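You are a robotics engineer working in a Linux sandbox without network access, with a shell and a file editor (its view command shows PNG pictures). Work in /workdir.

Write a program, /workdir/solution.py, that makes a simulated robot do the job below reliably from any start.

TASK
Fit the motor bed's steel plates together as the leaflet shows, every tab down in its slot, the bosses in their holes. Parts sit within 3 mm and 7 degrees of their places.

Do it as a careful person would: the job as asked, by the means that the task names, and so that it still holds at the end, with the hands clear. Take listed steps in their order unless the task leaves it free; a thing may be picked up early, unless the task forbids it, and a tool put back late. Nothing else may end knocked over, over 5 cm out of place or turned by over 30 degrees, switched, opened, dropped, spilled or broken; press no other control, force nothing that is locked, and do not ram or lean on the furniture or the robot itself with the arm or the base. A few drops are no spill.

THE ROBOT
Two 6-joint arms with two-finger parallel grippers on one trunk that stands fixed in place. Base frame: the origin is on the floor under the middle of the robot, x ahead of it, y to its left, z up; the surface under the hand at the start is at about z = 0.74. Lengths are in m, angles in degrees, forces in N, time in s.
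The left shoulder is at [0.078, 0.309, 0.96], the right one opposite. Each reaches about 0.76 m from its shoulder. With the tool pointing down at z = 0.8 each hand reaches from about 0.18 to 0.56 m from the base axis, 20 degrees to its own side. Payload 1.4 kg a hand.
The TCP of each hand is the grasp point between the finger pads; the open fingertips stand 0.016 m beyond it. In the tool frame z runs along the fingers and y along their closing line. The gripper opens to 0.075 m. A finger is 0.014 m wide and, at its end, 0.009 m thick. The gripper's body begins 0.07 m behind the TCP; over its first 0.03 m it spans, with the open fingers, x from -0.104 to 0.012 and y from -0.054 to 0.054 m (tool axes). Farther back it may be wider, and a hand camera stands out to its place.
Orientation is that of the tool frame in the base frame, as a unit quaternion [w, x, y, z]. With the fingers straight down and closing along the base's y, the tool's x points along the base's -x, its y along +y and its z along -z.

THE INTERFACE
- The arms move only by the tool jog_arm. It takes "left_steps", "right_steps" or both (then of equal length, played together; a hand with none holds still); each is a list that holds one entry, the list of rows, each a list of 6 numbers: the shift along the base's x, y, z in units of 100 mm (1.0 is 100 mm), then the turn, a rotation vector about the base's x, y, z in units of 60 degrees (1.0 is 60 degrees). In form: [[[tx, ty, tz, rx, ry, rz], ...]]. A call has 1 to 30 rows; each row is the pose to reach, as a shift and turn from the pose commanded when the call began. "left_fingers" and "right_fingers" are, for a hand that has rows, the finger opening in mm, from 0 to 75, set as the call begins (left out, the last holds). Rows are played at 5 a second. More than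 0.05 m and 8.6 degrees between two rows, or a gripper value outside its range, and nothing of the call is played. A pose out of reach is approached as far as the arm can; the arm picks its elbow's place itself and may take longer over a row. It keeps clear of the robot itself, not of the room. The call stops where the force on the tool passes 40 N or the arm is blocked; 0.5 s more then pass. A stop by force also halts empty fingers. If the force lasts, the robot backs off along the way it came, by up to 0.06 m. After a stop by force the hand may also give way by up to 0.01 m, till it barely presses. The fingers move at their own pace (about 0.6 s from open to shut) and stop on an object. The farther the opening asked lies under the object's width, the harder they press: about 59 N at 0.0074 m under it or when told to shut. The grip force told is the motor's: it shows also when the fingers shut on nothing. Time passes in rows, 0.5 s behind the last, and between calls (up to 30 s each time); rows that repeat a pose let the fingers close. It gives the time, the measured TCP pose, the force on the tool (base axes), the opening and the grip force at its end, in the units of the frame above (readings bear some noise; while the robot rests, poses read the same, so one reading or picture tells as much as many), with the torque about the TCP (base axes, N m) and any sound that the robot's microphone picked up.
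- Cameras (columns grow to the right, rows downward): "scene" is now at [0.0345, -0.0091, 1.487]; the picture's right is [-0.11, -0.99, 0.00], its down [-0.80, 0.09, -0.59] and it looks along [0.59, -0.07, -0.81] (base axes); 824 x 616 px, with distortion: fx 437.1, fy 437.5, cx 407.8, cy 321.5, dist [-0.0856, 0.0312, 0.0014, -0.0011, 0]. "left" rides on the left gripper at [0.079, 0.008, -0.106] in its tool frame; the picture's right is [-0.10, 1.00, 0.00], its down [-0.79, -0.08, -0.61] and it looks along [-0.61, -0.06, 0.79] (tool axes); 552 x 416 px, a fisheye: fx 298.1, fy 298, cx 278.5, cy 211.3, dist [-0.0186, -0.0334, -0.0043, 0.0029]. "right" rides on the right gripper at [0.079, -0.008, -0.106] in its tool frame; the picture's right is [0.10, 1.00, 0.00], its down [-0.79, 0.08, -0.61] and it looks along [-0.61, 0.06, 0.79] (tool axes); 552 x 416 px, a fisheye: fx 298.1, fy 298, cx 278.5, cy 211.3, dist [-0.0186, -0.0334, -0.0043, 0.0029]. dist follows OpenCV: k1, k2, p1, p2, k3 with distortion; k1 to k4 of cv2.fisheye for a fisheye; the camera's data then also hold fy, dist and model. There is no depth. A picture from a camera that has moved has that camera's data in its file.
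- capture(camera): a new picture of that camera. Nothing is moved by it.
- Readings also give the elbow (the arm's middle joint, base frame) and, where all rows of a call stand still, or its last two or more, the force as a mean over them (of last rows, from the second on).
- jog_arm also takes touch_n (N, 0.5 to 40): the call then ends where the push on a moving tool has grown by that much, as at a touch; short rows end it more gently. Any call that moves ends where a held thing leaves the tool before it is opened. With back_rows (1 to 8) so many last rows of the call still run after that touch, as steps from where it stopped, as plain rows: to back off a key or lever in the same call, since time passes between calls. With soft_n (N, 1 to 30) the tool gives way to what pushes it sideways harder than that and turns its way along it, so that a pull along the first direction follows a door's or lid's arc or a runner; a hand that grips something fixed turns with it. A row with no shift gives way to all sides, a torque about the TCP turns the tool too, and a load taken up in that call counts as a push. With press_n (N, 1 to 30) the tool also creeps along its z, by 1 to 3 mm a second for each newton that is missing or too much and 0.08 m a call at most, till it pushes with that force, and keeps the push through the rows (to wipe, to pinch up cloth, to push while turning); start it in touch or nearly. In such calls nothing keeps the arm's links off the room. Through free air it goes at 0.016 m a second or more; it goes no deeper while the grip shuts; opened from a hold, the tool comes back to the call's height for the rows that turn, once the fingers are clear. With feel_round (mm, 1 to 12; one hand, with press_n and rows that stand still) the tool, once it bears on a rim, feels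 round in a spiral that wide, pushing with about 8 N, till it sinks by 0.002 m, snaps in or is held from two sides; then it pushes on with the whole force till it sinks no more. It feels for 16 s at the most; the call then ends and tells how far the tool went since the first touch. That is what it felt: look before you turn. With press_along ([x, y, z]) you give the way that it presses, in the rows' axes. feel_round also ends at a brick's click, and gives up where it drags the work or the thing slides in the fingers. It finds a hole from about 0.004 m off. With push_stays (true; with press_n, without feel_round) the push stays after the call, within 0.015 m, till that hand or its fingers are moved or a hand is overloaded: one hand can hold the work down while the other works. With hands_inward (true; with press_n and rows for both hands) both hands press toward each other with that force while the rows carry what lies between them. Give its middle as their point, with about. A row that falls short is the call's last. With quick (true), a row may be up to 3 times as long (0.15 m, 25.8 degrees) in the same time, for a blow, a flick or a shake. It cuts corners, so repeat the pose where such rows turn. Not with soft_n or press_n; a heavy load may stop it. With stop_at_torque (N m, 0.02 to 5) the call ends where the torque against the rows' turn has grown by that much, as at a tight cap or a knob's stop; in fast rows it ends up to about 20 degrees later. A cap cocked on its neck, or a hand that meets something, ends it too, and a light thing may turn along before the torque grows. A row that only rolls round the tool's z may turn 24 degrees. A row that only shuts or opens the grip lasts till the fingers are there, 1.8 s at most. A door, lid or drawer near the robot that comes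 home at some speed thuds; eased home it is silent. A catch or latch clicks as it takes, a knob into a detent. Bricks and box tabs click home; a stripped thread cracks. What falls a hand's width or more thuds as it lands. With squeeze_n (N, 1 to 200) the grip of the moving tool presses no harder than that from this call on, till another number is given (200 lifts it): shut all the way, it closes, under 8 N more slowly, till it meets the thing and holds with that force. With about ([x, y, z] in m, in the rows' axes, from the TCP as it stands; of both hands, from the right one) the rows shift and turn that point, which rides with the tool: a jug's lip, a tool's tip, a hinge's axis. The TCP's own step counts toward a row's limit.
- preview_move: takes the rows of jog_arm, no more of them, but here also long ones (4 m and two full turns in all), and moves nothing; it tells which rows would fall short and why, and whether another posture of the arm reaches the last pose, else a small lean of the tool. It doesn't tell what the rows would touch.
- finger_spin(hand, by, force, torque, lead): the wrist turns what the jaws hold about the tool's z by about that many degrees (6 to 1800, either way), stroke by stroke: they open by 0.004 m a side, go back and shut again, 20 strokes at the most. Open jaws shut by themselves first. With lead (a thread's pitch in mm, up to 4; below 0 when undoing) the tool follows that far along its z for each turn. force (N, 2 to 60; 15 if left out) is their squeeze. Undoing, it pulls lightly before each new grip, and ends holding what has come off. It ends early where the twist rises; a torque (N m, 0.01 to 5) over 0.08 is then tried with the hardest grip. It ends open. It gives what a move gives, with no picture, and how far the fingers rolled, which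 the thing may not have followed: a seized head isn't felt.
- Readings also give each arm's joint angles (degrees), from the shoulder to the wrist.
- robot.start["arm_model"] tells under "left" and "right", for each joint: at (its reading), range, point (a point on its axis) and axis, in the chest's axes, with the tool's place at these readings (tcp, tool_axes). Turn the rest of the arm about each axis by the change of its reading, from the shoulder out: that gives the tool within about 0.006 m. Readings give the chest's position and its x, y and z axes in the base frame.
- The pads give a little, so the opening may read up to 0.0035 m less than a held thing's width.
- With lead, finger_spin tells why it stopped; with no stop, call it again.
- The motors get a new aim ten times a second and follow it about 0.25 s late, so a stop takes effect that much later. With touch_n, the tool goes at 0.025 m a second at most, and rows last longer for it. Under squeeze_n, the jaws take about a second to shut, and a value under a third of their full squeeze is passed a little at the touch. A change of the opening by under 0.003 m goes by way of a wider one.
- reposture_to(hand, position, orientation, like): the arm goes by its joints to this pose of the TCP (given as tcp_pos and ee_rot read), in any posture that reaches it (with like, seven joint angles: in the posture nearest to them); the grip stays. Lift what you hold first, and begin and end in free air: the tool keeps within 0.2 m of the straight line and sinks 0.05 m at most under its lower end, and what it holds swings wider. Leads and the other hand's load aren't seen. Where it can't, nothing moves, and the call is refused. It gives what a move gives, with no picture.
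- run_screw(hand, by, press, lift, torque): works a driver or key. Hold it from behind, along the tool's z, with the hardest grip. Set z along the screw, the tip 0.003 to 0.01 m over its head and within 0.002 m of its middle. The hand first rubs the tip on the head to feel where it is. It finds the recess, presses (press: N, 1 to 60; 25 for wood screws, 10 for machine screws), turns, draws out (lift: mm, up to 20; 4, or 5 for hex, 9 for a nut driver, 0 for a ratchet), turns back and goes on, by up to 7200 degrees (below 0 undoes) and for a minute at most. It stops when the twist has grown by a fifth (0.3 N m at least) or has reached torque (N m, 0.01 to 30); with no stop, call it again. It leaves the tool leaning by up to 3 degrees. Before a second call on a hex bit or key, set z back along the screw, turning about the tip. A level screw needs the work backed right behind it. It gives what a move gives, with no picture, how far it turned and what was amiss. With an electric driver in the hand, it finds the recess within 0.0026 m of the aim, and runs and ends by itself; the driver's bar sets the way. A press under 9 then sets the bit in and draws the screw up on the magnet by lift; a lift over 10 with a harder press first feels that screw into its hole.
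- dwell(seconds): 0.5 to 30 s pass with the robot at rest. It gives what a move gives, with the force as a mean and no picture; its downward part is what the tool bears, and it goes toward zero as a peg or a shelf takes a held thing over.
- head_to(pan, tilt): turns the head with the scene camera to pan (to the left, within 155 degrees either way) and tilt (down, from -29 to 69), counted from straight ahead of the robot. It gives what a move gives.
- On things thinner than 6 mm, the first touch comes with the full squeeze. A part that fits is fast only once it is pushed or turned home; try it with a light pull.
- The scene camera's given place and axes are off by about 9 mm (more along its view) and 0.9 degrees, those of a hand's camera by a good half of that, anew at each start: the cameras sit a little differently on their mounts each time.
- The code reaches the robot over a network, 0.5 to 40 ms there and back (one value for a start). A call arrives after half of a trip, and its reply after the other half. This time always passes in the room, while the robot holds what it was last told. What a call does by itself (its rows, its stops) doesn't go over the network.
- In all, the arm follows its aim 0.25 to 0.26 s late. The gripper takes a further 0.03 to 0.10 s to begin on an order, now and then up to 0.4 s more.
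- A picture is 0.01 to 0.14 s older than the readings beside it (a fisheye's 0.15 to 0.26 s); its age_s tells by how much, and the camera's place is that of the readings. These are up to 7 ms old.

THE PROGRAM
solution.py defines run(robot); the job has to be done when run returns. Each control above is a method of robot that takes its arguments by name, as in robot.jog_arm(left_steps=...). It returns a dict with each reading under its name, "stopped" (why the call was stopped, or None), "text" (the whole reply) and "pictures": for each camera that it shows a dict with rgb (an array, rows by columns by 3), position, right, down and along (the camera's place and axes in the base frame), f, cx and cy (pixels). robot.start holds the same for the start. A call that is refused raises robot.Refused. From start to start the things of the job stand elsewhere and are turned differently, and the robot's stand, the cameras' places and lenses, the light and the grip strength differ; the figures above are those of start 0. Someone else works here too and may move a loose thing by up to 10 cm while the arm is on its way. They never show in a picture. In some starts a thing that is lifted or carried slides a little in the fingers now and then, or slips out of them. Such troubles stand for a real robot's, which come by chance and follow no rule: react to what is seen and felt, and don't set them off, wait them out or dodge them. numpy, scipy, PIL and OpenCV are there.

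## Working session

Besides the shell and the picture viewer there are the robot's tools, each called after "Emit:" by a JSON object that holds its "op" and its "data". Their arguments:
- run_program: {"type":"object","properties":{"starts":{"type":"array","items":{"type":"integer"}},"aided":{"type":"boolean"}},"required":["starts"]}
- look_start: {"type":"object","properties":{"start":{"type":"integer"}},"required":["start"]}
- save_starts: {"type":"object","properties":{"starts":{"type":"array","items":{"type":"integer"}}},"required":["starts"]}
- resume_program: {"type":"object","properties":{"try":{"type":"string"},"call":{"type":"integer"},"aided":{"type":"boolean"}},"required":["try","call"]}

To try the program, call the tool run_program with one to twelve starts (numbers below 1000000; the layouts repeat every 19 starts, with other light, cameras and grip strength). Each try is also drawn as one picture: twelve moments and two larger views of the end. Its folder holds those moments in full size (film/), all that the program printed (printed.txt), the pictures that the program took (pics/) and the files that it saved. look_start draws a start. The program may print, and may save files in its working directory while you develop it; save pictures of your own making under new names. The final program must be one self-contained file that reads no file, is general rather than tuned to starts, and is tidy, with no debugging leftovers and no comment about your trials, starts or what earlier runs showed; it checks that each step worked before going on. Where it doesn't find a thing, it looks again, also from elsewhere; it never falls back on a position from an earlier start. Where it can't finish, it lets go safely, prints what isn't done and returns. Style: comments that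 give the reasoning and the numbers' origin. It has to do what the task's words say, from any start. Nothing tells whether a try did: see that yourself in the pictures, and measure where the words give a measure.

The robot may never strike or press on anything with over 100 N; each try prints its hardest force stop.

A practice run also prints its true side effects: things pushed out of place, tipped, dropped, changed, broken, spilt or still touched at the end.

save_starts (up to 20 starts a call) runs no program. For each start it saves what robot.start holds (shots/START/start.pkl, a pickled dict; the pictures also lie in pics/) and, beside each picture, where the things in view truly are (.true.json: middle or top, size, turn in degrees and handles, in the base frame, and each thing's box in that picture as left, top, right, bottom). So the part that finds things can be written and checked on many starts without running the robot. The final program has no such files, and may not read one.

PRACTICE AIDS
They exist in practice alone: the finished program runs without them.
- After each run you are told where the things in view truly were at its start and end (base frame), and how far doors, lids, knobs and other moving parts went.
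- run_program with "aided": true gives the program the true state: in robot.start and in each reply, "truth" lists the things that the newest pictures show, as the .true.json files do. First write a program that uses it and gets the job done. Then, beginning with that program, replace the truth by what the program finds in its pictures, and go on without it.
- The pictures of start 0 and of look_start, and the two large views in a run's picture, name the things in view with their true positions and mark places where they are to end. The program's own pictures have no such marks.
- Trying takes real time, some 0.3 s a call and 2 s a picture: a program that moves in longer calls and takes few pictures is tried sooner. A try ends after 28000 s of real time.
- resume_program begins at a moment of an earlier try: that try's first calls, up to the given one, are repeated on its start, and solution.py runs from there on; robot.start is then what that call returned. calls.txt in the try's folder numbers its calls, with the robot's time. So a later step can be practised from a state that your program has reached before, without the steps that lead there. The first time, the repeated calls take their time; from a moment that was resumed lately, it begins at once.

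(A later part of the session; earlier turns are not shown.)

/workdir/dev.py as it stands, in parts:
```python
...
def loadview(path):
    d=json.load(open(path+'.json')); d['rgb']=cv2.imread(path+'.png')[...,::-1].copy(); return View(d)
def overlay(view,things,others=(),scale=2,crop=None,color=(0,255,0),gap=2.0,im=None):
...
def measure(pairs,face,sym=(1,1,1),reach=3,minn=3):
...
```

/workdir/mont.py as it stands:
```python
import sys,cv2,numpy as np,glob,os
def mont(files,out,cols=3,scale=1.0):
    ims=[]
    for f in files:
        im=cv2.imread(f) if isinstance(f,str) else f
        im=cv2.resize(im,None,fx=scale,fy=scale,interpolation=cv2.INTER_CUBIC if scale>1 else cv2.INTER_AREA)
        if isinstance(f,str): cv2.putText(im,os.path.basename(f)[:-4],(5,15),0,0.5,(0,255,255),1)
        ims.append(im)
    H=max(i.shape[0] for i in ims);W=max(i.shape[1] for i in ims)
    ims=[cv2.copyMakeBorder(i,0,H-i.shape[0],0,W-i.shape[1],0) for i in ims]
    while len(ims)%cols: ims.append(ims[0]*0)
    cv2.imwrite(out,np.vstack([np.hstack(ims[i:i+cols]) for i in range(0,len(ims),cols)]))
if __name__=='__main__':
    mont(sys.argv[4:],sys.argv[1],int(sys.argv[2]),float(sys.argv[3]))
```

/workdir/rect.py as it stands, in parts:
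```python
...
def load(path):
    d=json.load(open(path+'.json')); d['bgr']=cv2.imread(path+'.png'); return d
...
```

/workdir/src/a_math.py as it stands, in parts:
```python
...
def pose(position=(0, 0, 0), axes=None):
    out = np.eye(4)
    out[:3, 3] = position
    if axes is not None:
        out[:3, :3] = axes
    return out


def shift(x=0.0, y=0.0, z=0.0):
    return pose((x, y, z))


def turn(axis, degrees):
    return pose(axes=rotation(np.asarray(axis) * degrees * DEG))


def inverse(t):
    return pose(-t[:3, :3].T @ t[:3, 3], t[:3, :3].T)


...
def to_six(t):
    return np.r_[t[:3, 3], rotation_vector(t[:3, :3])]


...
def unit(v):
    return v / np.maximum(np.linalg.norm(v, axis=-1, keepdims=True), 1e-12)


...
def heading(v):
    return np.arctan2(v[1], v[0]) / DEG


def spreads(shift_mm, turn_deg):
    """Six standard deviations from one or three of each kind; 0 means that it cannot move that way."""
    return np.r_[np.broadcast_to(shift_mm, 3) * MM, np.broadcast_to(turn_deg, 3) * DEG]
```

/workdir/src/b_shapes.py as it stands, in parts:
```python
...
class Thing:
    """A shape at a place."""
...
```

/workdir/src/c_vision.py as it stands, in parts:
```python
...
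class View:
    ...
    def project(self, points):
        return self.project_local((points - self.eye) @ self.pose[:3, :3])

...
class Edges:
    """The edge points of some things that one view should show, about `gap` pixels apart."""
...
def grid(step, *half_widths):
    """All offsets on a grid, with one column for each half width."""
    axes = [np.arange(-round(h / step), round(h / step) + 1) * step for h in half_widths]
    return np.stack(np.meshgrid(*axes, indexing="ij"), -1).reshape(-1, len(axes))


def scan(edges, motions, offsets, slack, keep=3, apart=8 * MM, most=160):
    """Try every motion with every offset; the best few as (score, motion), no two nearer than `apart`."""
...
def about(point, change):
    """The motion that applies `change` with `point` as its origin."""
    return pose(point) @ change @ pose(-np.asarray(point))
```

```bash
cd /workdir; cat xbase.py xkin.py xkin2.py; cat t5.py; cat e4.py; ls runs; ls v | head -100
```

```text
import numpy as np, pickle, time, cv2
from scipy.spatial.transform import Rotation as Rot
def quat(q): return Rot.from_quat([q[1],q[2],q[3],q[0]]).as_matrix()
def rv(v): return Rot.from_rotvec(v).as_matrix()
def logR(R): return Rot.from_matrix(R).as_rotvec()
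DOWN=np.diag([-1.,1,-1])
def tool(yaw=0,pitch=0,roll=0):
    return rv([0,0,np.radians(yaw)])@rv([0,np.radians(pitch),0])@rv([np.radians(roll),0,0])@DOWN
class X:
    def __init__(s,robot):
        s.r=robot; s.last=robot.start; s.log=[]; s.n=0
        s.cmd={h:s.pose(h) for h in('left','right')}
    def pose(s,h): return np.array(s.last[h+'_tcp_pos']),quat(s.last[h+'_ee_rot'])
    def rec(s,name,kw,r):
        s.log.append((name,kw,r))
        if 'left_tcp_pos' in r: s.last=r
        return r
    def call(s,name,**kw): return s.rec(name,kw,getattr(s.r,name)(**kw))
    def move(s,h,p,R=None,fingers=None,step=0.035,astep=7,hold=0,**kw):
        p0,R0=s.cmd[h]; p=np.array(p,float)
        if R is None:R=R0
        d=p-p0; w=np.degrees(logR(R@R0.T))
        n=int(max(1,np.ceil(np.linalg.norm(d)/step),np.ceil(np.linalg.norm(w)/astep)))
        n=min(n,30-hold)
        rows=[[*(d*k/n*10),*(w*k/n/60)] for k in list(range(1,n+1))+[n]*hold]
        a={h+'_steps':[[[float(x) for x in r] for r in rows]]}
        if fingers is not None:a[h+'_fingers']=fingers
        r=s.call('jog_arm',**a,**kw); s.cmd[h]=(p,R)
        q,Q=s.pose(h)
        print(h,'cmd',np.round(p,4),'err',np.round((q-p)*1000,1),np.round(np.degrees(logR(Q@R.T)),2),'F',r[h+'_ft_force'],'w',r[h+'_gripper_width'],'t',r['time'],r['stopped'])
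        return r
    def cap(s,c): return s.call('capture',camera=c)
    def save(s): pickle.dump(s.log,open('log.pkl','wb'))
class Kin:
    J=[0,1,3,4,5,6]
    def __init__(s,m,chest):
        s.q0=np.radians(m['at'])[s.J]; s.P=np.array(m['point'])[s.J]+chest; s.A=np.array(m['axis'])[s.J]
        s.A/=np.linalg.norm(s.A,axis=1)[:,None]
        s.t=np.array(m['tcp'])+chest; s.X=Rot.from_matrix(np.array(m['tool_axes']).T).as_matrix()
        s.lim=np.radians(m['range'])[s.J]
    def fk(s,q,jac=False):
        R=np.eye(3);p=np.zeros(3);ax=[];pt=[]
        for j in range(6):
            ax.append(R@s.A[j]);pt.append(R@s.P[j]+p)
            r=cv2.Rodrigues(s.A[j]*(q[j]-s.q0[j]))[0]
            p=p+R@(s.P[j]-r@s.P[j]);R=R@r
        t=R@s.t+p
        if not jac: return t,R@s.X
        ax=np.array(ax);return t,R@s.X,np.vstack([np.cross(ax,t-np.array(pt)).T,ax.T])
    def ik(s,p,R,q):
        q=np.array(q)
        for i in range(60):
            t,X,J=s.fk(q,True)
            e=np.r_[p-t,logR(R@X.T)]
            if np.abs(e).max()<1e-7:break
            d=np.linalg.solve(J.T@J+1e-6*np.eye(6),J.T@e)
            q+=d*min(1,0.3/np.abs(d).max())
        return q
class Y(X):
    def __init__(s,robot):
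        super().__init__(robot)
        s.k={h:Kin(robot.start['arm_model'][h],np.array([0,0,0.96])) for h in('left','right')}
    def q(s,h): return np.radians(s.last[h+'_joint angles'])[Kin.J]
    def poses(s,h,poses,fingers=None,**kw):
        p0,R0=s.cmd[h]
        rows=[[float(x) for x in (*((p-p0)*10),*(np.degrees(logR(R@R0.T))/60))] for p,R in poses]
        a={h+'_steps':[rows]}
        if fingers is not None:a[h+'_fingers']=fingers
        r=s.call('jog_arm',**a,**kw); s.cmd[h]=poses[-1]
        return r
class Z(Y):
    def __init__(s,robot):
        super().__init__(robot); s.qc={h:s.k[h].ik(*s.cmd[h],s.q(h)) for h in s.k}
    def solve(s,h,p,R):
        k=s.k[h]; p=np.array(p,float)
        W=p-R@np.array([0.044,0,0.166]); a=np.arctan2(W[1]-k.P[0][1],W[0]-0.06)*k.A[0][2]
        for q6 in (0,1.3,-1.3):
            q=k.ik(p,R,[a,0.7,1.3,0.8,1.57,q6]); t,X=k.fk(q)
            if np.linalg.norm(t-p)<1e-4 and np.linalg.norm(logR(X@R.T))<1e-3 and (q>k.lim[:,0]+0.03).all() and (q<k.lim[:,1]-0.03).all() and q[2]>0.3: return q
        pass
    def go(s,h,p,R,fingers=None,hold=2,step=0.03,**kw):
        q=s.solve(h,p,R)
        if q is None: return None
        k=s.k[h]; q0=s.qc[h]
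        Q=[q0+(q-q0)*t for t in np.linspace(0,1,21)]; F=[k.fk(a) for a in Q]
        L=max(np.linalg.norm(a[0]-b[0]) for a,b in zip(F,F[1:]))*20; A=max(np.linalg.norm(logR(a[1]@b[1].T)) for a,b in zip(F,F[1:]))*20
        n=int(max(1,np.ceil(L/step),np.ceil(np.degrees(A)/7.5)))
        P=[k.fk(q0+(q-q0)*i/n) for i in range(1,n+1)]; P+=[P[-1]]*hold
        for i in range(0,len(P),30):
            r=s.poses(h,P[i:i+30],fingers,**kw)
            if r['stopped'] or 'short' in r['text']:
                print('STOP',h,p,r['stopped'],r['text'][-300:]); s.resync(h); return r
        s.qc[h]=q
        return r
    def resync(s,h):
        p,R=s.pose(h); q=Rot.from_matrix(R).as_quat()
        try: s.call('reposture_to',hand=h,position=[float(v) for v in p],orientation=[float(v) for v in (q[3],*q[:3])],like=s.last[h+'_joint angles'])
        except s.r.Refused as e: print('refused',e)
        s.cmd[h]=(p,R); s.qc[h]=s.k[h].ik(p,R,s.q(h))
exec(open('dev.py').read())
from scipy.spatial.transform import Rotation as Rot
exec(open('xbase.py').read());exec(open('xkin.py').read())
res=pickle.load(open('v/calib.pkl','rb'))
def feats(k,q,qc,told,load,kinds):
    t,X,J=k.fk(q,True); c=told[:3,3]
    ax=J[3:].T; Jc=np.vstack([(J[:3].T+np.cross(ax,c-t)).T,J[3:]])
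    cols=[];sd=[];names=[]
    def add(v,s,n): cols.append(v);sd.append(s);names.append(n)
    for i in range(3):
        add(np.r_[np.eye(3)[i],0,0,0],0.002,'b%d'%i)
        add(np.r_[np.cross(np.eye(3)[i],c-k.P[0]),np.eye(3)[i]],0.003,'br%d'%i)
        add(np.r_[X[:,i],0,0,0],0.004,'c%d'%i); add(np.r_[0,0,0,X[:,i]],0.008,'cr%d'%i)
    for j in range(6): add(Jc[:,j],0.04,'q%d'%j)
    W=t-X@np.array([0.044,0,0.166])
    # gravity torque of a mass at the wrist, one at the hand
    pts=[np.cross(J[:3,j],ax[j]) for j in range(6)]
    def tau(p): return np.array([(J[:3,j]+np.cross(ax[j],p-t))@[0,0,-9.81] for j in range(6)])
    tw=tau(W);tw[4:]=0; th=tau(t-X@np.array([0.035,0,0.08])); tl=tau(t+X@[0,0,0.01])*load
    if 'g' in kinds:
        for j in range(1,6): add(Jc[:,j]*(th[j]+tl[j]),0.01,'g%d'%j)
    if 'l' in kinds:
        for j in range(1,6): add(Jc[:,j]*(tl[j]),0.01,'l%d'%j)
    if 's' in kinds:
        for j in range(3,6): add(Jc[:,j]*np.tanh((th[j]+tl[j])/0.05),0.01,'s%d'%j)
    if 'f' in kinds:
        for j in range(6): add(Jc[:,j]*np.tanh((qc[j]-q[j])/0.003),0.005,'f%d'%j)
    if 'k' in kinds:
        for j in range(6): add(Jc[:,j]*(q[j]-[0.6,0.7,1.2,0.8,1.57,0][j]),0.02,'k%d'%j)
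    return np.array(cols).T,np.array(sd),names
for s,(rows,am) in res.items():
  for h in('right','left'):
    k=Kin(am[h],np.array([0,0,.96]))
    for kinds in sys.argv[1:]:
        A=[];b=[];tags=[]
        for tag,hh,r,told,true,sup,cnt,cov,qc in rows:
            if hh!=h: continue
            q=k.ik(np.array(r[h+'_tcp_pos']),quat(r[h+'_ee_rot']),np.radians(r[h+'_joint angles'])[Kin.J])
            F,sd,names=feats(k,q,qc,told,0.4*(tag=='load'),kinds); A.append(F); b.append(difference(true,told));tags.append(tag)
        A=np.array(A);b=np.array(b); w=np.r_[[1/0.0005]*3,[1/0.002]*3]
        M=(A*w[None,:,None]).reshape(-1,A.shape[2]);y=(b*w).ravel()
        p=np.linalg.solve(M.T@M+np.diag(sd**-2.),M.T@y); e=b-A@p
        sc=np.r_[[1000]*3,[1/DEG]*3]
        print(s,h,kinds,'raw',np.sqrt((b**2).mean(0))*sc,'res',e.std(0)*sc)
        if kinds==sys.argv[-1]: print('    ',' '.join('%s=%.2f'%(n,v*(1000 if n[:-1] in('b','c') else 1/DEG)) for n,v in zip(names,p)))
def run(robot):
    x=Z(robot); rng=np.random.default_rng(1); out=[]
    T={}
    def seen(r):
        for t in r.get('truth',[]): T.setdefault(t['name'],[]).append(t) if not any(np.allclose(t['centre'],u['centre'],atol=0.01) for u in T.get(t['name'],[])) else None
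    seen(robot.start)
    try:
        x.go('left',[0.25,0.5,0.98],tool(0)); x.go('right',[0.25,-0.5,0.98],tool(0))
        x.call('head_to',pan=0,tilt=58); seen(x.cap('scene'))
        c=np.array(T['sole plate'][0]['centre'])
        def shot(h,tag):
            r=x.last; out.append((tag,h,r,x.cap(h)['pictures'][h],x.qc[h]))
        for h,sg in(('right',1),('left',-1)):
            n=0
            while n<22:
                yaw=sg*rng.uniform(-40,130); R=tool(yaw,rng.uniform(-45,15),rng.uniform(-15,15))
                look=R@np.array([-0.35,0,0.93]); d=rng.uniform(0.2,0.28)
                p=c+np.r_[rng.uniform(-0.04,0.04),rng.uniform(-0.07,0.07),0]-look*d-R@np.array([0.079,0,-0.106])
                if p[2]<0.86 or x.solve(h,p,R) is None: continue
                x.go(h,p,R); shot(h,'free'); n+=1
            for f in (75,55,35,15,0):
                x.go(h,[0.3,-sg*0.3,0.9],tool(0,-10),fingers=f,hold=4); shot(h,'f%d'%f)
            if h=='left': break
            x.go(h,[0.25,-sg*0.5,0.98],tool(0))
        x.go('left',[0.25,0.5,0.98],tool(0))
        h='right'; t=min(T['long rib'],key=lambda t:-t['centre'][1]); p=t['centre']; R=tool(t['yaw'],-15)
        x.go(h,[p[0],p[1],0.88],R,fingers=40); x.go(h,[p[0],p[1],0.79],R,step=0.02);shot(h,'pick');x.go(h,[p[0],p[1],0.79],R,fingers=0,hold=5);shot(h,'shut')
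        x.go(h,[p[0],p[1],0.92],R,step=0.02);shot(h,'up')
        R=tool(90,-15); b=c+[-0.028,0,0.11]
        x.go(h,b+[0,0,0.04],R)
        for i in range(24):
            off=np.r_[rng.uniform(-0.001,0.001,2),0]*(i>=4)
            x.go(h,b+off+[0,0,0.02],R,hold=0,step=0.02)
            x.go(h,b+off,R,hold=2,step=[0.02,0.007,0.002][i%3]); out.append(('rep%d'%(i%3),h,x.last,None,x.qc[h]))
            if i<6: shot(h,'load')
        for i in range(12):
            x.go(h,b-[0,0,0.001*(i+1)],R,hold=1); out.append(('down',h,x.last,None,x.qc[h]))
        for d in ([0.02,0,0],[-0.02,0,0],[0,0.02,0],[0,-0.02,0],[0,0,0.02],[0,0,-0.015]):
            x.go(h,b+d,R,hold=0); x.go(h,b,R,hold=2,step=0.007); shot(h,'load')
        for a in (8,-8):
            x.go(h,b,tool(90+a,-15+a,a),hold=0); x.go(h,b,R,hold=2); shot(h,'load')
    finally:
        pickle.dump((out,T,robot.start['arm_model']),open('out.pkl','wb'))
002_start1
003_start0
004_start0
005_start0
006_start0
007_start0
008_start0
008_start3
008_start4
008_start9
009_start0
009_start3
009_start9
a.png
b.png
calib.pkl
m0.png
m1.png
m2.png
m3.png
m4.png
```

View /workdir/start0/pics/000_scene.png

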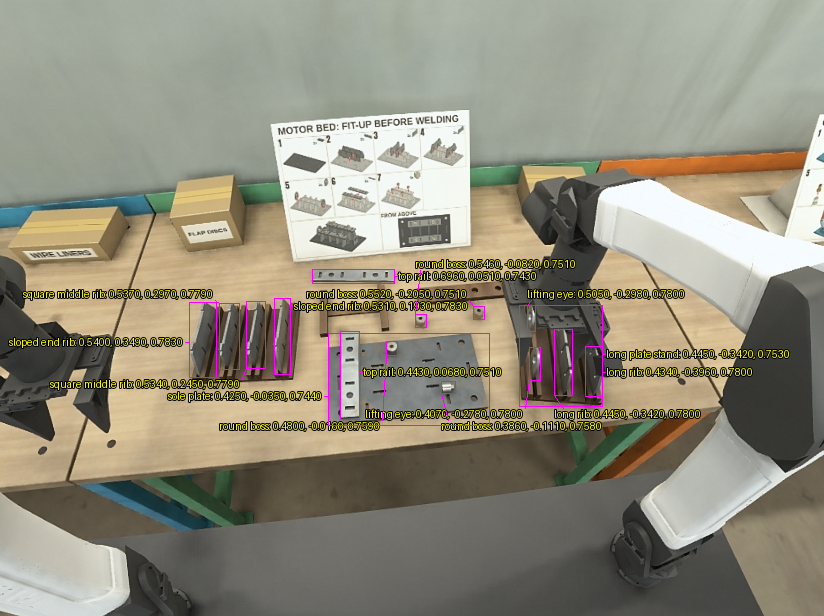

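```bash
cd /workdir; python3 - <<'E'
import json,glob
for s in (0,7):
    for f in sorted(glob.glob(f'shots/{s}/pics/*scene.true.json')):
        d=json.load(open(f))
        for t in (d if isinstance(d,list) else d.get('things',d)): print(s,{k:v for k,v in t.items() if k!='box'})
E
ls runs/007_start0/pics | grep png | tr '\n' ' '
```

```text
0 {'name': 'square middle rib', 'centre': [0.537, 0.297, 0.779], 'size': [0.124, 0.005, 0.062], 'yaw': -3.0, 'tilt': 0, 'foot_top_z': [0.748, 0.81]}
0 {'name': 'long rib', 'centre': [0.445, -0.342, 0.78], 'size': [0.2, 0.005, 0.063], 'yaw': -11.0, 'tilt': 0, 'foot_top_z': [0.748, 0.811]}
0 {'name': 'sloped end rib', 'centre': [0.54, 0.349, 0.783], 'size': [0.156, 0.005, 0.07], 'yaw': -3.0, 'tilt': 0, 'foot_top_z': [0.748, 0.818]}
0 {'name': 'lifting eye', 'centre': [0.407, -0.278, 0.78], 'size': [0.048, 0.005, 0.063], 'yaw': -11.0, 'tilt': 0, 'foot_top_z': [0.748, 0.811]}
0 {'name': 'top rail', 'centre': [0.443, 0.068, 0.751], 'size': [0.186, 0.034, 0.007], 'yaw': -2.0, 'tilt': 0, 'foot_top_z': [0.748, 0.755]}
0 {'name': 'square middle rib', 'centre': [0.534, 0.245, 0.779], 'size': [0.124, 0.005, 0.062], 'yaw': -3.0, 'tilt': 0, 'foot_top_z': [0.748, 0.81]}
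0 {'name': 'long rib', 'centre': [0.434, -0.396, 0.78], 'size': [0.2, 0.005, 0.063], 'yaw': -11.0, 'tilt': 0, 'foot_top_z': [0.748, 0.811]}
0 {'name': 'sloped end rib', 'centre': [0.531, 0.193, 0.783], 'size': [0.156, 0.005, 0.07], 'yaw': -3.0, 'tilt': 0, 'foot_top_z': [0.748, 0.818]}
0 {'name': 'lifting eye', 'centre': [0.505, -0.298, 0.78], 'size': [0.048, 0.005, 0.063], 'yaw': -11.0, 'tilt': 0, 'foot_top_z': [0.748, 0.811]}
0 {'name': 'top rail', 'centre': [0.696, 0.051, 0.743], 'size': [0.186, 0.034, 0.007], 'yaw': 83.0, 'tilt': 0, 'foot_top_z': [0.74, 0.747]}
0 {'name': 'round boss', 'centre': [0.386, -0.111, 0.758], 'size': [0.022, 0.021, 0.023], 'yaw': 179.0, 'tilt': 90, 'foot_top_z': [0.744, 0.773]}
0 {'name': 'round boss', 'centre': [0.48, -0.016, 0.759], 'size': [0.022, 0.021, 0.023], 'yaw': 86.0, 'tilt': 0, 'foot_top_z': [0.748, 0.771]}
0 {'name': 'round boss', 'centre': [0.546, -0.082, 0.751], 'size': [0.022, 0.021, 0.023], 'yaw': 134.0, 'tilt': 0, 'foot_top_z': [0.74, 0.763]}
0 {'name': 'round boss', 'centre': [0.552, -0.205, 0.751], 'size': [0.022, 0.021, 0.023], 'yaw': 1.0, 'tilt': 0, 'foot_top_z': [0.74, 0.763]}
0 {'name': 'long plate stand', 'centre': [0.445, -0.342, 0.753], 'size': [0.15, 0.22, 0.026], 'yaw': -101.0, 'tilt': 0, 'foot_top_z': [0.74, 0.766]}
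0 {'name': 'sole plate', 'centre': [0.425, -0.035, 0.744], 'size': [0.29, 0.164, 0.008], 'yaw': -90.0, 'tilt': 0, 'foot_top_z': [0.74, 0.748]}
7 {'name': 'square middle rib', 'centre': [0.448, 0.32, 0.779], 'size': [0.124, 0.005, 0.062], 'yaw': 1.0, 'tilt': 0, 'foot_top_z': [0.748, 0.81]}
7 {'name': 'long rib', 'centre': [0.48, -0.321, 0.78], 'size': [0.2, 0.005, 0.063], 'yaw': -2.0, 'tilt': 0, 'foot_top_z': [0.748, 0.811]}
7 {'name': 'sloped end rib', 'centre': [0.447, 0.372, 0.783], 'size': [0.156, 0.005, 0.07], 'yaw': 1.0, 'tilt': 0, 'foot_top_z': [0.748, 0.818]}
7 {'name': 'lifting eye', 'centre': [0.431, -0.265, 0.78], 'size': [0.048, 0.005, 0.063], 'yaw': -2.0, 'tilt': 0, 'foot_top_z': [0.748, 0.811]}
7 {'name': 'top rail', 'centre': [0.559, -0.044, 0.751], 'size': [0.186, 0.034, 0.007], 'yaw': -135.0, 'tilt': 6, 'foot_top_z': [0.74, 0.763]}
7 {'name': 'square middle rib', 'centre': [0.45, 0.268, 0.779], 'size': [0.124, 0.005, 0.062], 'yaw': 1.0, 'tilt': 0, 'foot_top_z': [0.748, 0.81]}
7 {'name': 'long rib', 'centre': [0.478, -0.376, 0.78], 'size': [0.2, 0.005, 0.063], 'yaw': -2.0, 'tilt': 0, 'foot_top_z': [0.748, 0.811]}
7 {'name': 'sloped end rib', 'centre': [0.451, 0.216, 0.783], 'size': [0.156, 0.005, 0.07], 'yaw': 1.0, 'tilt': 0, 'foot_top_z': [0.748, 0.818]}
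7 {'name': 'lifting eye', 'centre': [0.531, -0.268, 0.78], 'size': [0.048, 0.005, 0.063], 'yaw': -2.0, 'tilt': 0, 'foot_top_z': [0.748, 0.811]}
7 {'name': 'top rail', 'centre': [0.741, 0.077, 0.743], 'size': [0.186, 0.034, 0.007], 'yaw': 90.0, 'tilt': 0, 'foot_top_z': [0.74, 0.747]}
7 {'name': 'round boss', 'centre': [0.519, 0.182, 0.75], 'size': [0.022, 0.021, 0.023], 'yaw': 179.0, 'tilt': 90, 'foot_top_z': [0.74, 0.761]}
7 {'name': 'round boss', 'centre': [0.805, -0.238, 0.751], 'size': [0.022, 0.021, 0.023], 'yaw': -14.0, 'tilt': 0, 'foot_top_z': [0.74, 0.763]}
7 {'name': 'round boss', 'centre': [0.361, -0.087, 0.751], 'size': [0.022, 0.021, 0.023], 'yaw': -82.0, 'tilt': 0, 'foot_top_z': [0.74, 0.763]}
7 {'name': 'round boss', 'centre': [0.546, 0.064, 0.759], 'size': [0.022, 0.021, 0.023], 'yaw': -178.0, 'tilt': 0, 'foot_top_z': [0.748, 0.771]}
7 {'name': 'long plate stand', 'centre': [0.48, -0.321, 0.753], 'size': [0.15, 0.22, 0.026], 'yaw': -92.0, 'tilt': 0, 'foot_top_z': [0.74, 0.766]}
7 {'name': 'sole plate', 'centre': [0.475, 0.015, 0.744], 'size': [0.29, 0.164, 0.008], 'yaw': -90.0, 'tilt': 0, 'foot_top_z': [0.74, 0.748]}
000_left.png 000_right.png 000_scene.png 004_right.png 006_right.png 008_right.png 011_right.png 015_left.png 017_left.png 026_right.png 028_right.png 031_right.png 033_right.png 038_right.png 041_right.png 043_right.png 045_right.png 049_left.png 051_left.png 061_right.png 063_right.png 066_right.png 068_right.png 077_left.png 079_left.png 081_left.png 085_left.png 089_right.png 091_right.png 100_left.png 101_left.png 102_left.png 103_left.png 106_left.png 109_left.png 111_left.png 113_left.png 117_right.png 119_right.png 127_left.png 129_left.png 132_left.png 134_left.png 140_right.png 141_scene.png 142_left.png 146_right.png 147_scene.png 148_left.png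 152_right.png 153_scene.png 154_left.png 158_right.png 159_scene.png 160_left.png 164_right.png 165_scene.png 166_left.png 170_right.png 171_scene.png 172_left.png 177_right.png 180_right.png 182_right.png 184_right.png 186_right.png 
```

```bash
cd /workdir; P=runs/007_start0/pics; python3 mont.py v/a.png 3 1 $P/177_right.png $P/180_right.png $P/182_right.png $P/184_right.png $P/186_right.png $P/117_right.png; python3 mont.py v/b.png 3 1 $P/140_right.png $P/146_right.png $P/152_right.png $P/142_left.png $P/148_left.png $P/154_left.png $P/160_left.png $P/166_left.png $P/172_left.png
```

```text
(no output)
```

View /workdir/v/a.png

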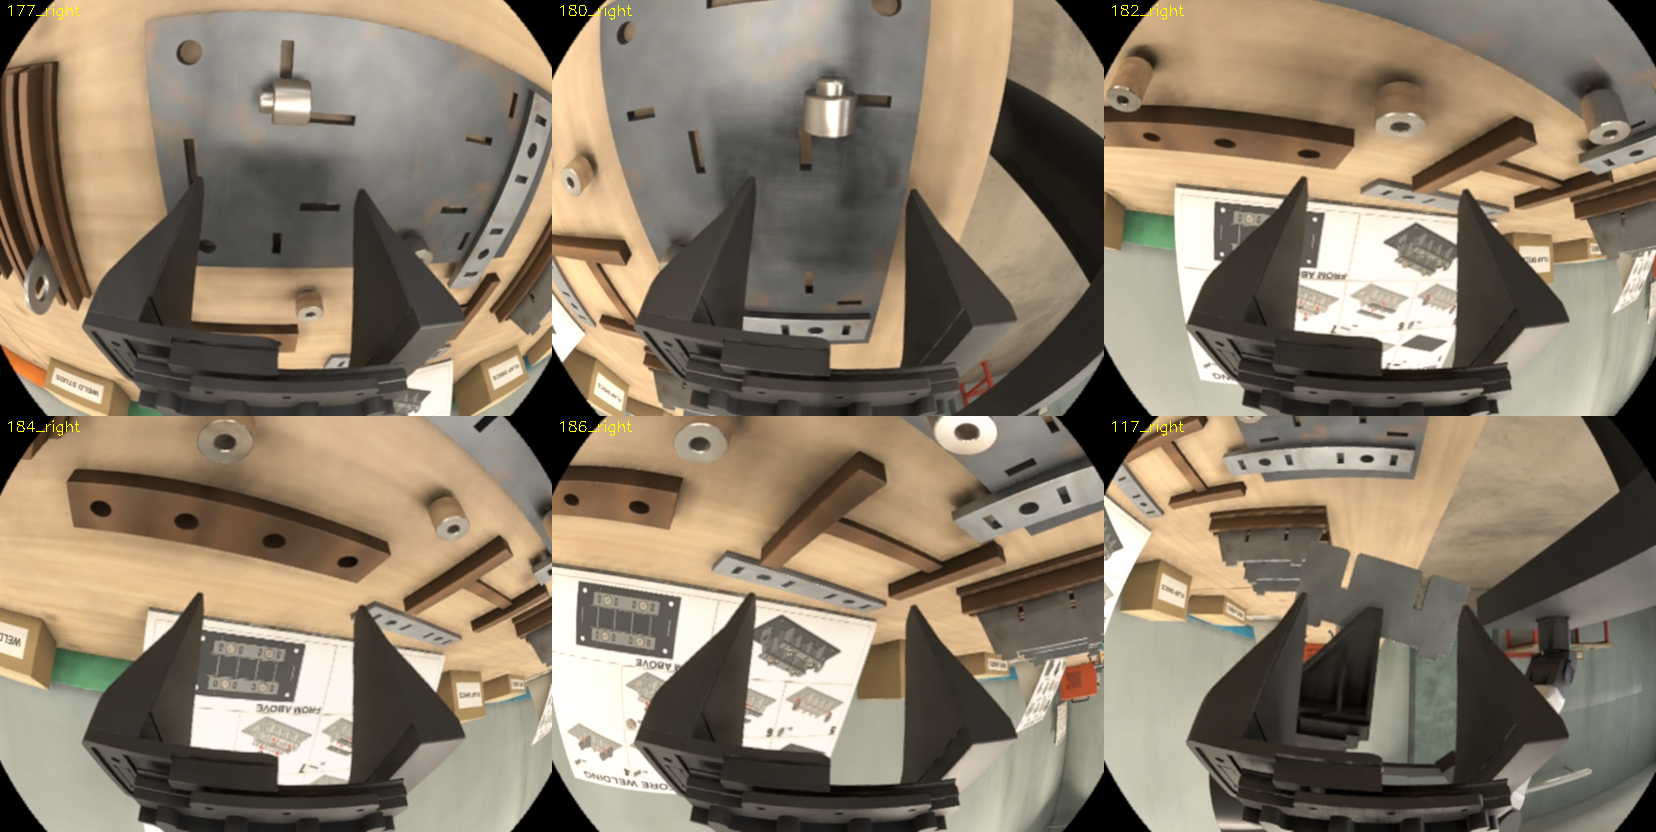

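View /workdir/v/b.png

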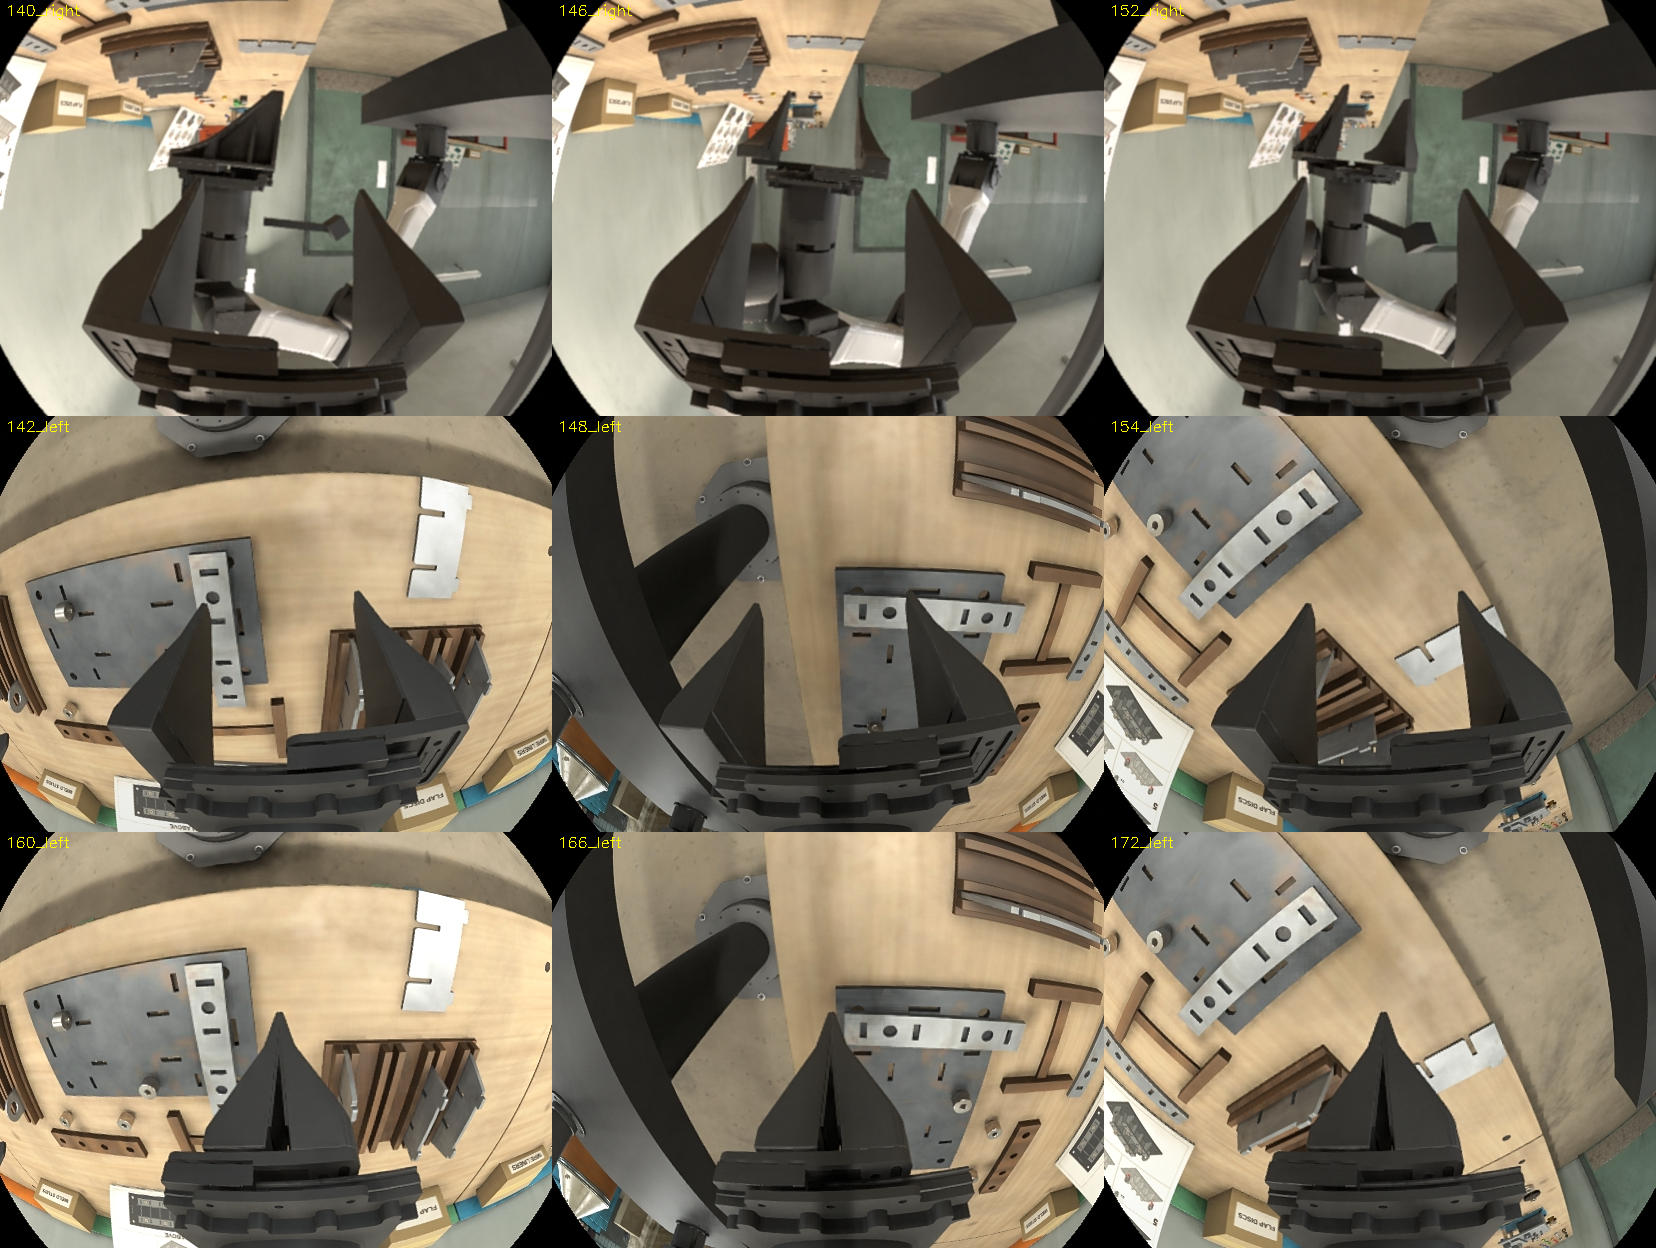

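```bash
cd /workdir; cat t2.py; cat t3.py; cat t4.py; python3 -c "
import json
for n in ('177_right','182_right','142_left'):
    d=json.load(open('runs/007_start0/pics/%s.json'%n)); print(d)
"; ls runs/007_start0
```

```text
exec(open('dev.py').read())
sole=Thing(SOLE,shift(0.425,-0.035,0.748))
A='runs/003_start0/pics/';B='runs/007_start0/pics/'
V=[lock(p,[sole]) for p in [A+'004_right',A+'009_right',A+'011_right',A+'013_right',B+'177_right',B+'180_right']]
measure([(v,sole,[]) for v in V],EZ,minn=8)
ims=[]
def flat(S,c,yaw,sg): return Thing(S,shift(*c)@turn(EZ,yaw)@turn(EX,90*sg)@shift(*-S.middle))
for S,c,yaw,sg,ps in [(LONG_RIB,(0.337,-0.551,0.7425),0,1,['031_right','033_right']),(MIDDLE_RIB,(0.353,0.295,0.7425),-4,-1,['132_left','134_left']),(EYE,(0.438,-0.49,0.7425),-14,1,['063_right','066_right','068_right'])]:
    t=flat(S,c,yaw,sg); V=[lock(B+p,[t]) for p in ps]
    measure([(v,t,[]) for v in V],EY,(1,0,0))
    ims.append(overlay(V[-1],[t],scale=2,crop=(60,0,500,200)))
mont(ims,'v/a.png',2)
exec(open('dev.py').read())
from scipy.spatial.transform import Rotation as Rot
exec(open('xbase.py').read());exec(open('xkin.py').read())
res={}
for s in sys.argv[1:]:
    out,T,am=pickle.load(open(f'runs/009_start{s}/out.pkl','rb'))
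    c=np.array(T['sole plate'][0]['centre']); sole=Thing(SOLE,shift(c[0],c[1],0.748))
    rows=[];t0=time.time()
    for tag,h,r,pic,qc in out:
        if pic is None or tag not in('free','load'): continue
        v=View(pic); e=Edges(v,[sole])
        if len(e)<100: continue
        mid=e.points.mean(0); ax=unit(mid-v.eye)
        off=grid(0.002,0.036,0.036)@v.pose[:3,:2].T
        hits=scan(e,[about(mid,turn(EZ,a))@pose(ax*d) for a in(-6,-3,0,3,6) for d in(-0.01,0,0.01)],off,2.0)
        fs=[fit([v],[sole],v.pose,spreads(15,5),reach=(6,4,2.5,1.5,1,1),start=to_six(inverse(v.pose)@m@v.pose)) for sc,m in hits]
        f=max(fs,key=lambda f:f.evidence)
        rows.append((tag,h,r,v.told,inverse(f.motion)@v.pose,f.support,f.count,f.covariance,qc))
    print(s,time.time()-t0,np.array([r[5] for r in rows]))
    res[s]=(rows,am)
pickle.dump(res,open('v/calib.pkl','wb'))
exec(open('xbase.py').read());exec(open('xkin.py').read())
np.set_printoptions(precision=2,suppress=True,linewidth=200)
for s in (0,3,9):
    out,T,am=pickle.load(open(f'runs/009_start{s}/out.pkl','rb'))
    k=Kin(am['right'],np.array([0,0,.96]))
    for tag in('rep0','rep1','rep2','down'):
        E=np.array([np.r_[(np.array(r['right_tcp_pos'])-k.fk(qc)[0])*1000,np.degrees(logR(quat(r['right_ee_rot'])@k.fk(qc)[1].T))] for t,h,r,p,qc in out if t==tag])
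        print(s,tag,E.mean(0),E.std(0))
        if tag=='down' and s==0: print(E)
{'position': [0.3501, -0.119, 0.8961], 'right': [-0.0903, 0.9958, 0.0144], 'down': [0.7943, 0.0633, 0.6042], 'along': [0.6008, 0.0661, -0.7967], 'f': 298.1, 'cx': 278.5, 'cy': 211.3, 'fy': 298.0, 'dist': [-0.0186, -0.0334, -0.0043, 0.0029], 'model': 'fisheye', 'age_s': 0.204}
{'position': [0.4511, -0.1306, 0.8268], 'right': [-0.4216, 0.9051, -0.0552], 'down': [0.1661, 0.1369, 0.9765], 'along': [0.8915, 0.4025, -0.2082], 'f': 298.1, 'cx': 278.5, 'cy': 211.3, 'fy': 298.0, 'dist': [-0.0186, -0.0334, -0.0043, 0.0029], 'model': 'fisheye', 'age_s': 0.187}
{'position': [0.2729, 0.1265, 0.9849], 'right': [0.1, 0.995, -0.0034], 'down': [0.7945, -0.0778, 0.6023], 'along': [0.599, -0.0629, -0.7983], 'f': 298.1, 'cx': 278.5, 'cy': 211.3, 'fy': 298.0, 'dist': [-0.0186, -0.0334, -0.0043, 0.0029], 'model': 'fisheye', 'age_s': 0.236}
calls.txt
film
film.png
log.pkl
pics
printed.txt
solution.py
```

```bash
cd /workdir; cat >> dev.py <<'E'

def lock2(path,things,others=(),wide=0.036):
    v=loadview(path); e=Edges(v,things,others)
    mid=e.points.mean(0); ax=unit(mid-v.eye)
    off=grid(0.002,wide,wide)@v.pose[:3,:2].T
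    hits=scan(e,[about(mid,turn(EZ,a))@pose(ax*d) for a in(-6,-3,0,3,6) for d in(-0.01,0,0.01)],off,2.0)
    fs=[fit([v],things,v.pose,spreads(15,5),others,reach=(6,4,2.5,1.5,1,1),start=to_six(inverse(v.pose)@m@v.pose)) for sc,m in hits]
    f=max(fs,key=lambda f:f.evidence); v.pose=inverse(f.motion)@v.pose; print(path[-9:],f.six[:3]*1000,f.six[3:]/DEG,round(f.support,2),f.count); return v
def refit(V,t,sp,others=(),reach=(6,4,2.5,1.5,1,1)):
    f=fit(V,[t],t.pose,spreads(*sp),others,reach=reach); t.pose=f.motion@t.pose; print(t.shape.name,t.pose[:3,3]*1000,heading(t.pose[:3,0]),round(f.support,2),f.count); return f
E
cat > t6.py <<'E'
exec(open('dev.py').read())
sole=Thing(SOLE,shift(0.425,-0.035,0.748))
B='runs/007_start0/pics/'
rail=Thing(RAIL,shift(0.443,0.068,0.7515)@turn(EZ,-2))
V=[lock2(B+p,[sole],[rail]) for p in ['142_left','148_left','154_left','160_left','166_left','172_left']]
refit(V,rail,((3,3,0),(0,0,2)))
measure([(v,rail,[]) for v in V],EZ,minn=5)
b0=Thing(BOSS,shift(0.386,-0.111,0.758)@turn(EZ,179)@turn(EX,90)@shift(0,0,0.0035))
V2=[lock2(B+p,[sole],[rail]) for p in ['177_right','180_right']]
best=None
for a in (90,-90):
  for yy in (0,90):
    b=Thing(BOSS,shift(0.386,-0.111,0.758)@turn(EZ,179+yy)@turn(EX,a)@shift(0,0,0.0035)); f=refit(V2,b,(3,5))
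    if best is None or f.evidence>best[0]: best=(f.evidence,b)
b0=best[1]; print(b0.pose)
ims=[overlay(V[0],[rail],scale=4,crop=(120,100,320,300)),overlay(V[4],[rail],scale=4,crop=(280,120,480,320))]
for v in V2:
    c=v.project(b0.middle).astype(int); ims.append(overlay(v,[b0],scale=8,crop=(c[0]-50,c[1]-50,c[0]+50,c[1]+50)))
mont(ims,'v/a.png',2)
E
python3 t6.py
```

```text
/142_left [ -8.6  -12.31   6.05] [-5.34 -1.81  0.34] 0.73 562
/148_left [-5.22 12.71 14.3 ] [-2.32  2.42  3.78] 0.51 406
/154_left [ 4.14 -9.65 -2.12] [-1.67 -4.21 -1.83] 0.8 309
/160_left [ -8.61 -13.05   5.72] [-5.21 -2.    0.34] 0.76 561
/166_left [-3.82  2.64 13.3 ] [-4.46  2.16  4.32] 0.56 492
/172_left [ 3.79 -8.9  -2.13] [-1.62 -4.17 -1.83] 0.8 311
top rail [442.82  68.01 751.5 ] -2.3773670382068235 0.73 1951
   [0.0, 17.0, 0.0] [0.0, 1.0, 0.0] -0.20 1868
   [21.7, 0.0, 0.0] [1.0, 0.0, 0.0] 0.15 187
   [25.0, 8.8, 0.0] [0.0, -1.0, 0.0] 0.15 121
   [28.3, 0.0, 0.0] [-1.0, 0.0, 0.0] 0.07 188
   [43.6, 0.8, 0.0] [1.0, -0.1, 0.0] 0.21 42
   [44.0, 2.5, 0.0] [0.9, -0.4, 0.0] 0.19 44
   [44.9, 3.9, 0.0] [0.8, -0.6, 0.0] 0.16 42
   [46.1, 5.1, 0.0] [0.6, -0.8, 0.0] 0.12 48
   [47.5, 6.0, 0.0] [0.4, -0.9, 0.0] 0.07 39
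   [49.2, 6.4, 0.0] [0.1, -1.0, 0.0] 0.18 46
   [50.8, 6.4, 0.0] [-0.1, -1.0, 0.0] 0.09 42
   [52.5, 6.0, 0.0] [-0.4, -0.9, 0.0] 0.09 48
   [53.9, 5.1, 0.0] [-0.6, -0.8, 0.0] 0.06 38
   [55.1, 3.9, 0.0] [-0.8, -0.6, 0.0] 0.02 44
   [56.0, 2.5, 0.0] [-0.9, -0.4, 0.0] -0.01 36
   [56.4, 0.8, 0.0] [-1.0, -0.1, 0.0] 0.00 40
   [71.8, 0.0, 0.0] [1.0, 0.0, 0.0] 0.18 174
   [75.0, 8.8, 0.0] [0.0, -1.0, 0.0] 0.15 116
   [78.2, 0.0, 0.0] [-1.0, 0.0, 0.0] -0.12 169
   [93.0, 0.0, 0.0] [1.0, 0.0, 0.0] -0.40 230
177_right [-0.27  2.44 -2.25] [-0.52  0.93 -2.69] 0.72 794
180_right [-3.08  9.51 -1.71] [ 0.38  0.78 -3.05] 0.66 687
round boss [ 386.33 -107.59  757.36] 178.44591316413994 0.53 189
round boss [ 381.66 -109.21  756.76] -91.42681596788704 0.34 186
round boss [ 386.03 -113.37  758.73] -179.58130995412924 0.39 193
round boss [ 389.15 -108.87  754.36] -86.50354749345706 0.38 200
[[-1.    0.01  0.03  0.39]
 [ 0.03  0.    1.   -0.11]
 [ 0.01  1.   -0.01  0.76]
 [ 0.    0.    0.    1.  ]]
```

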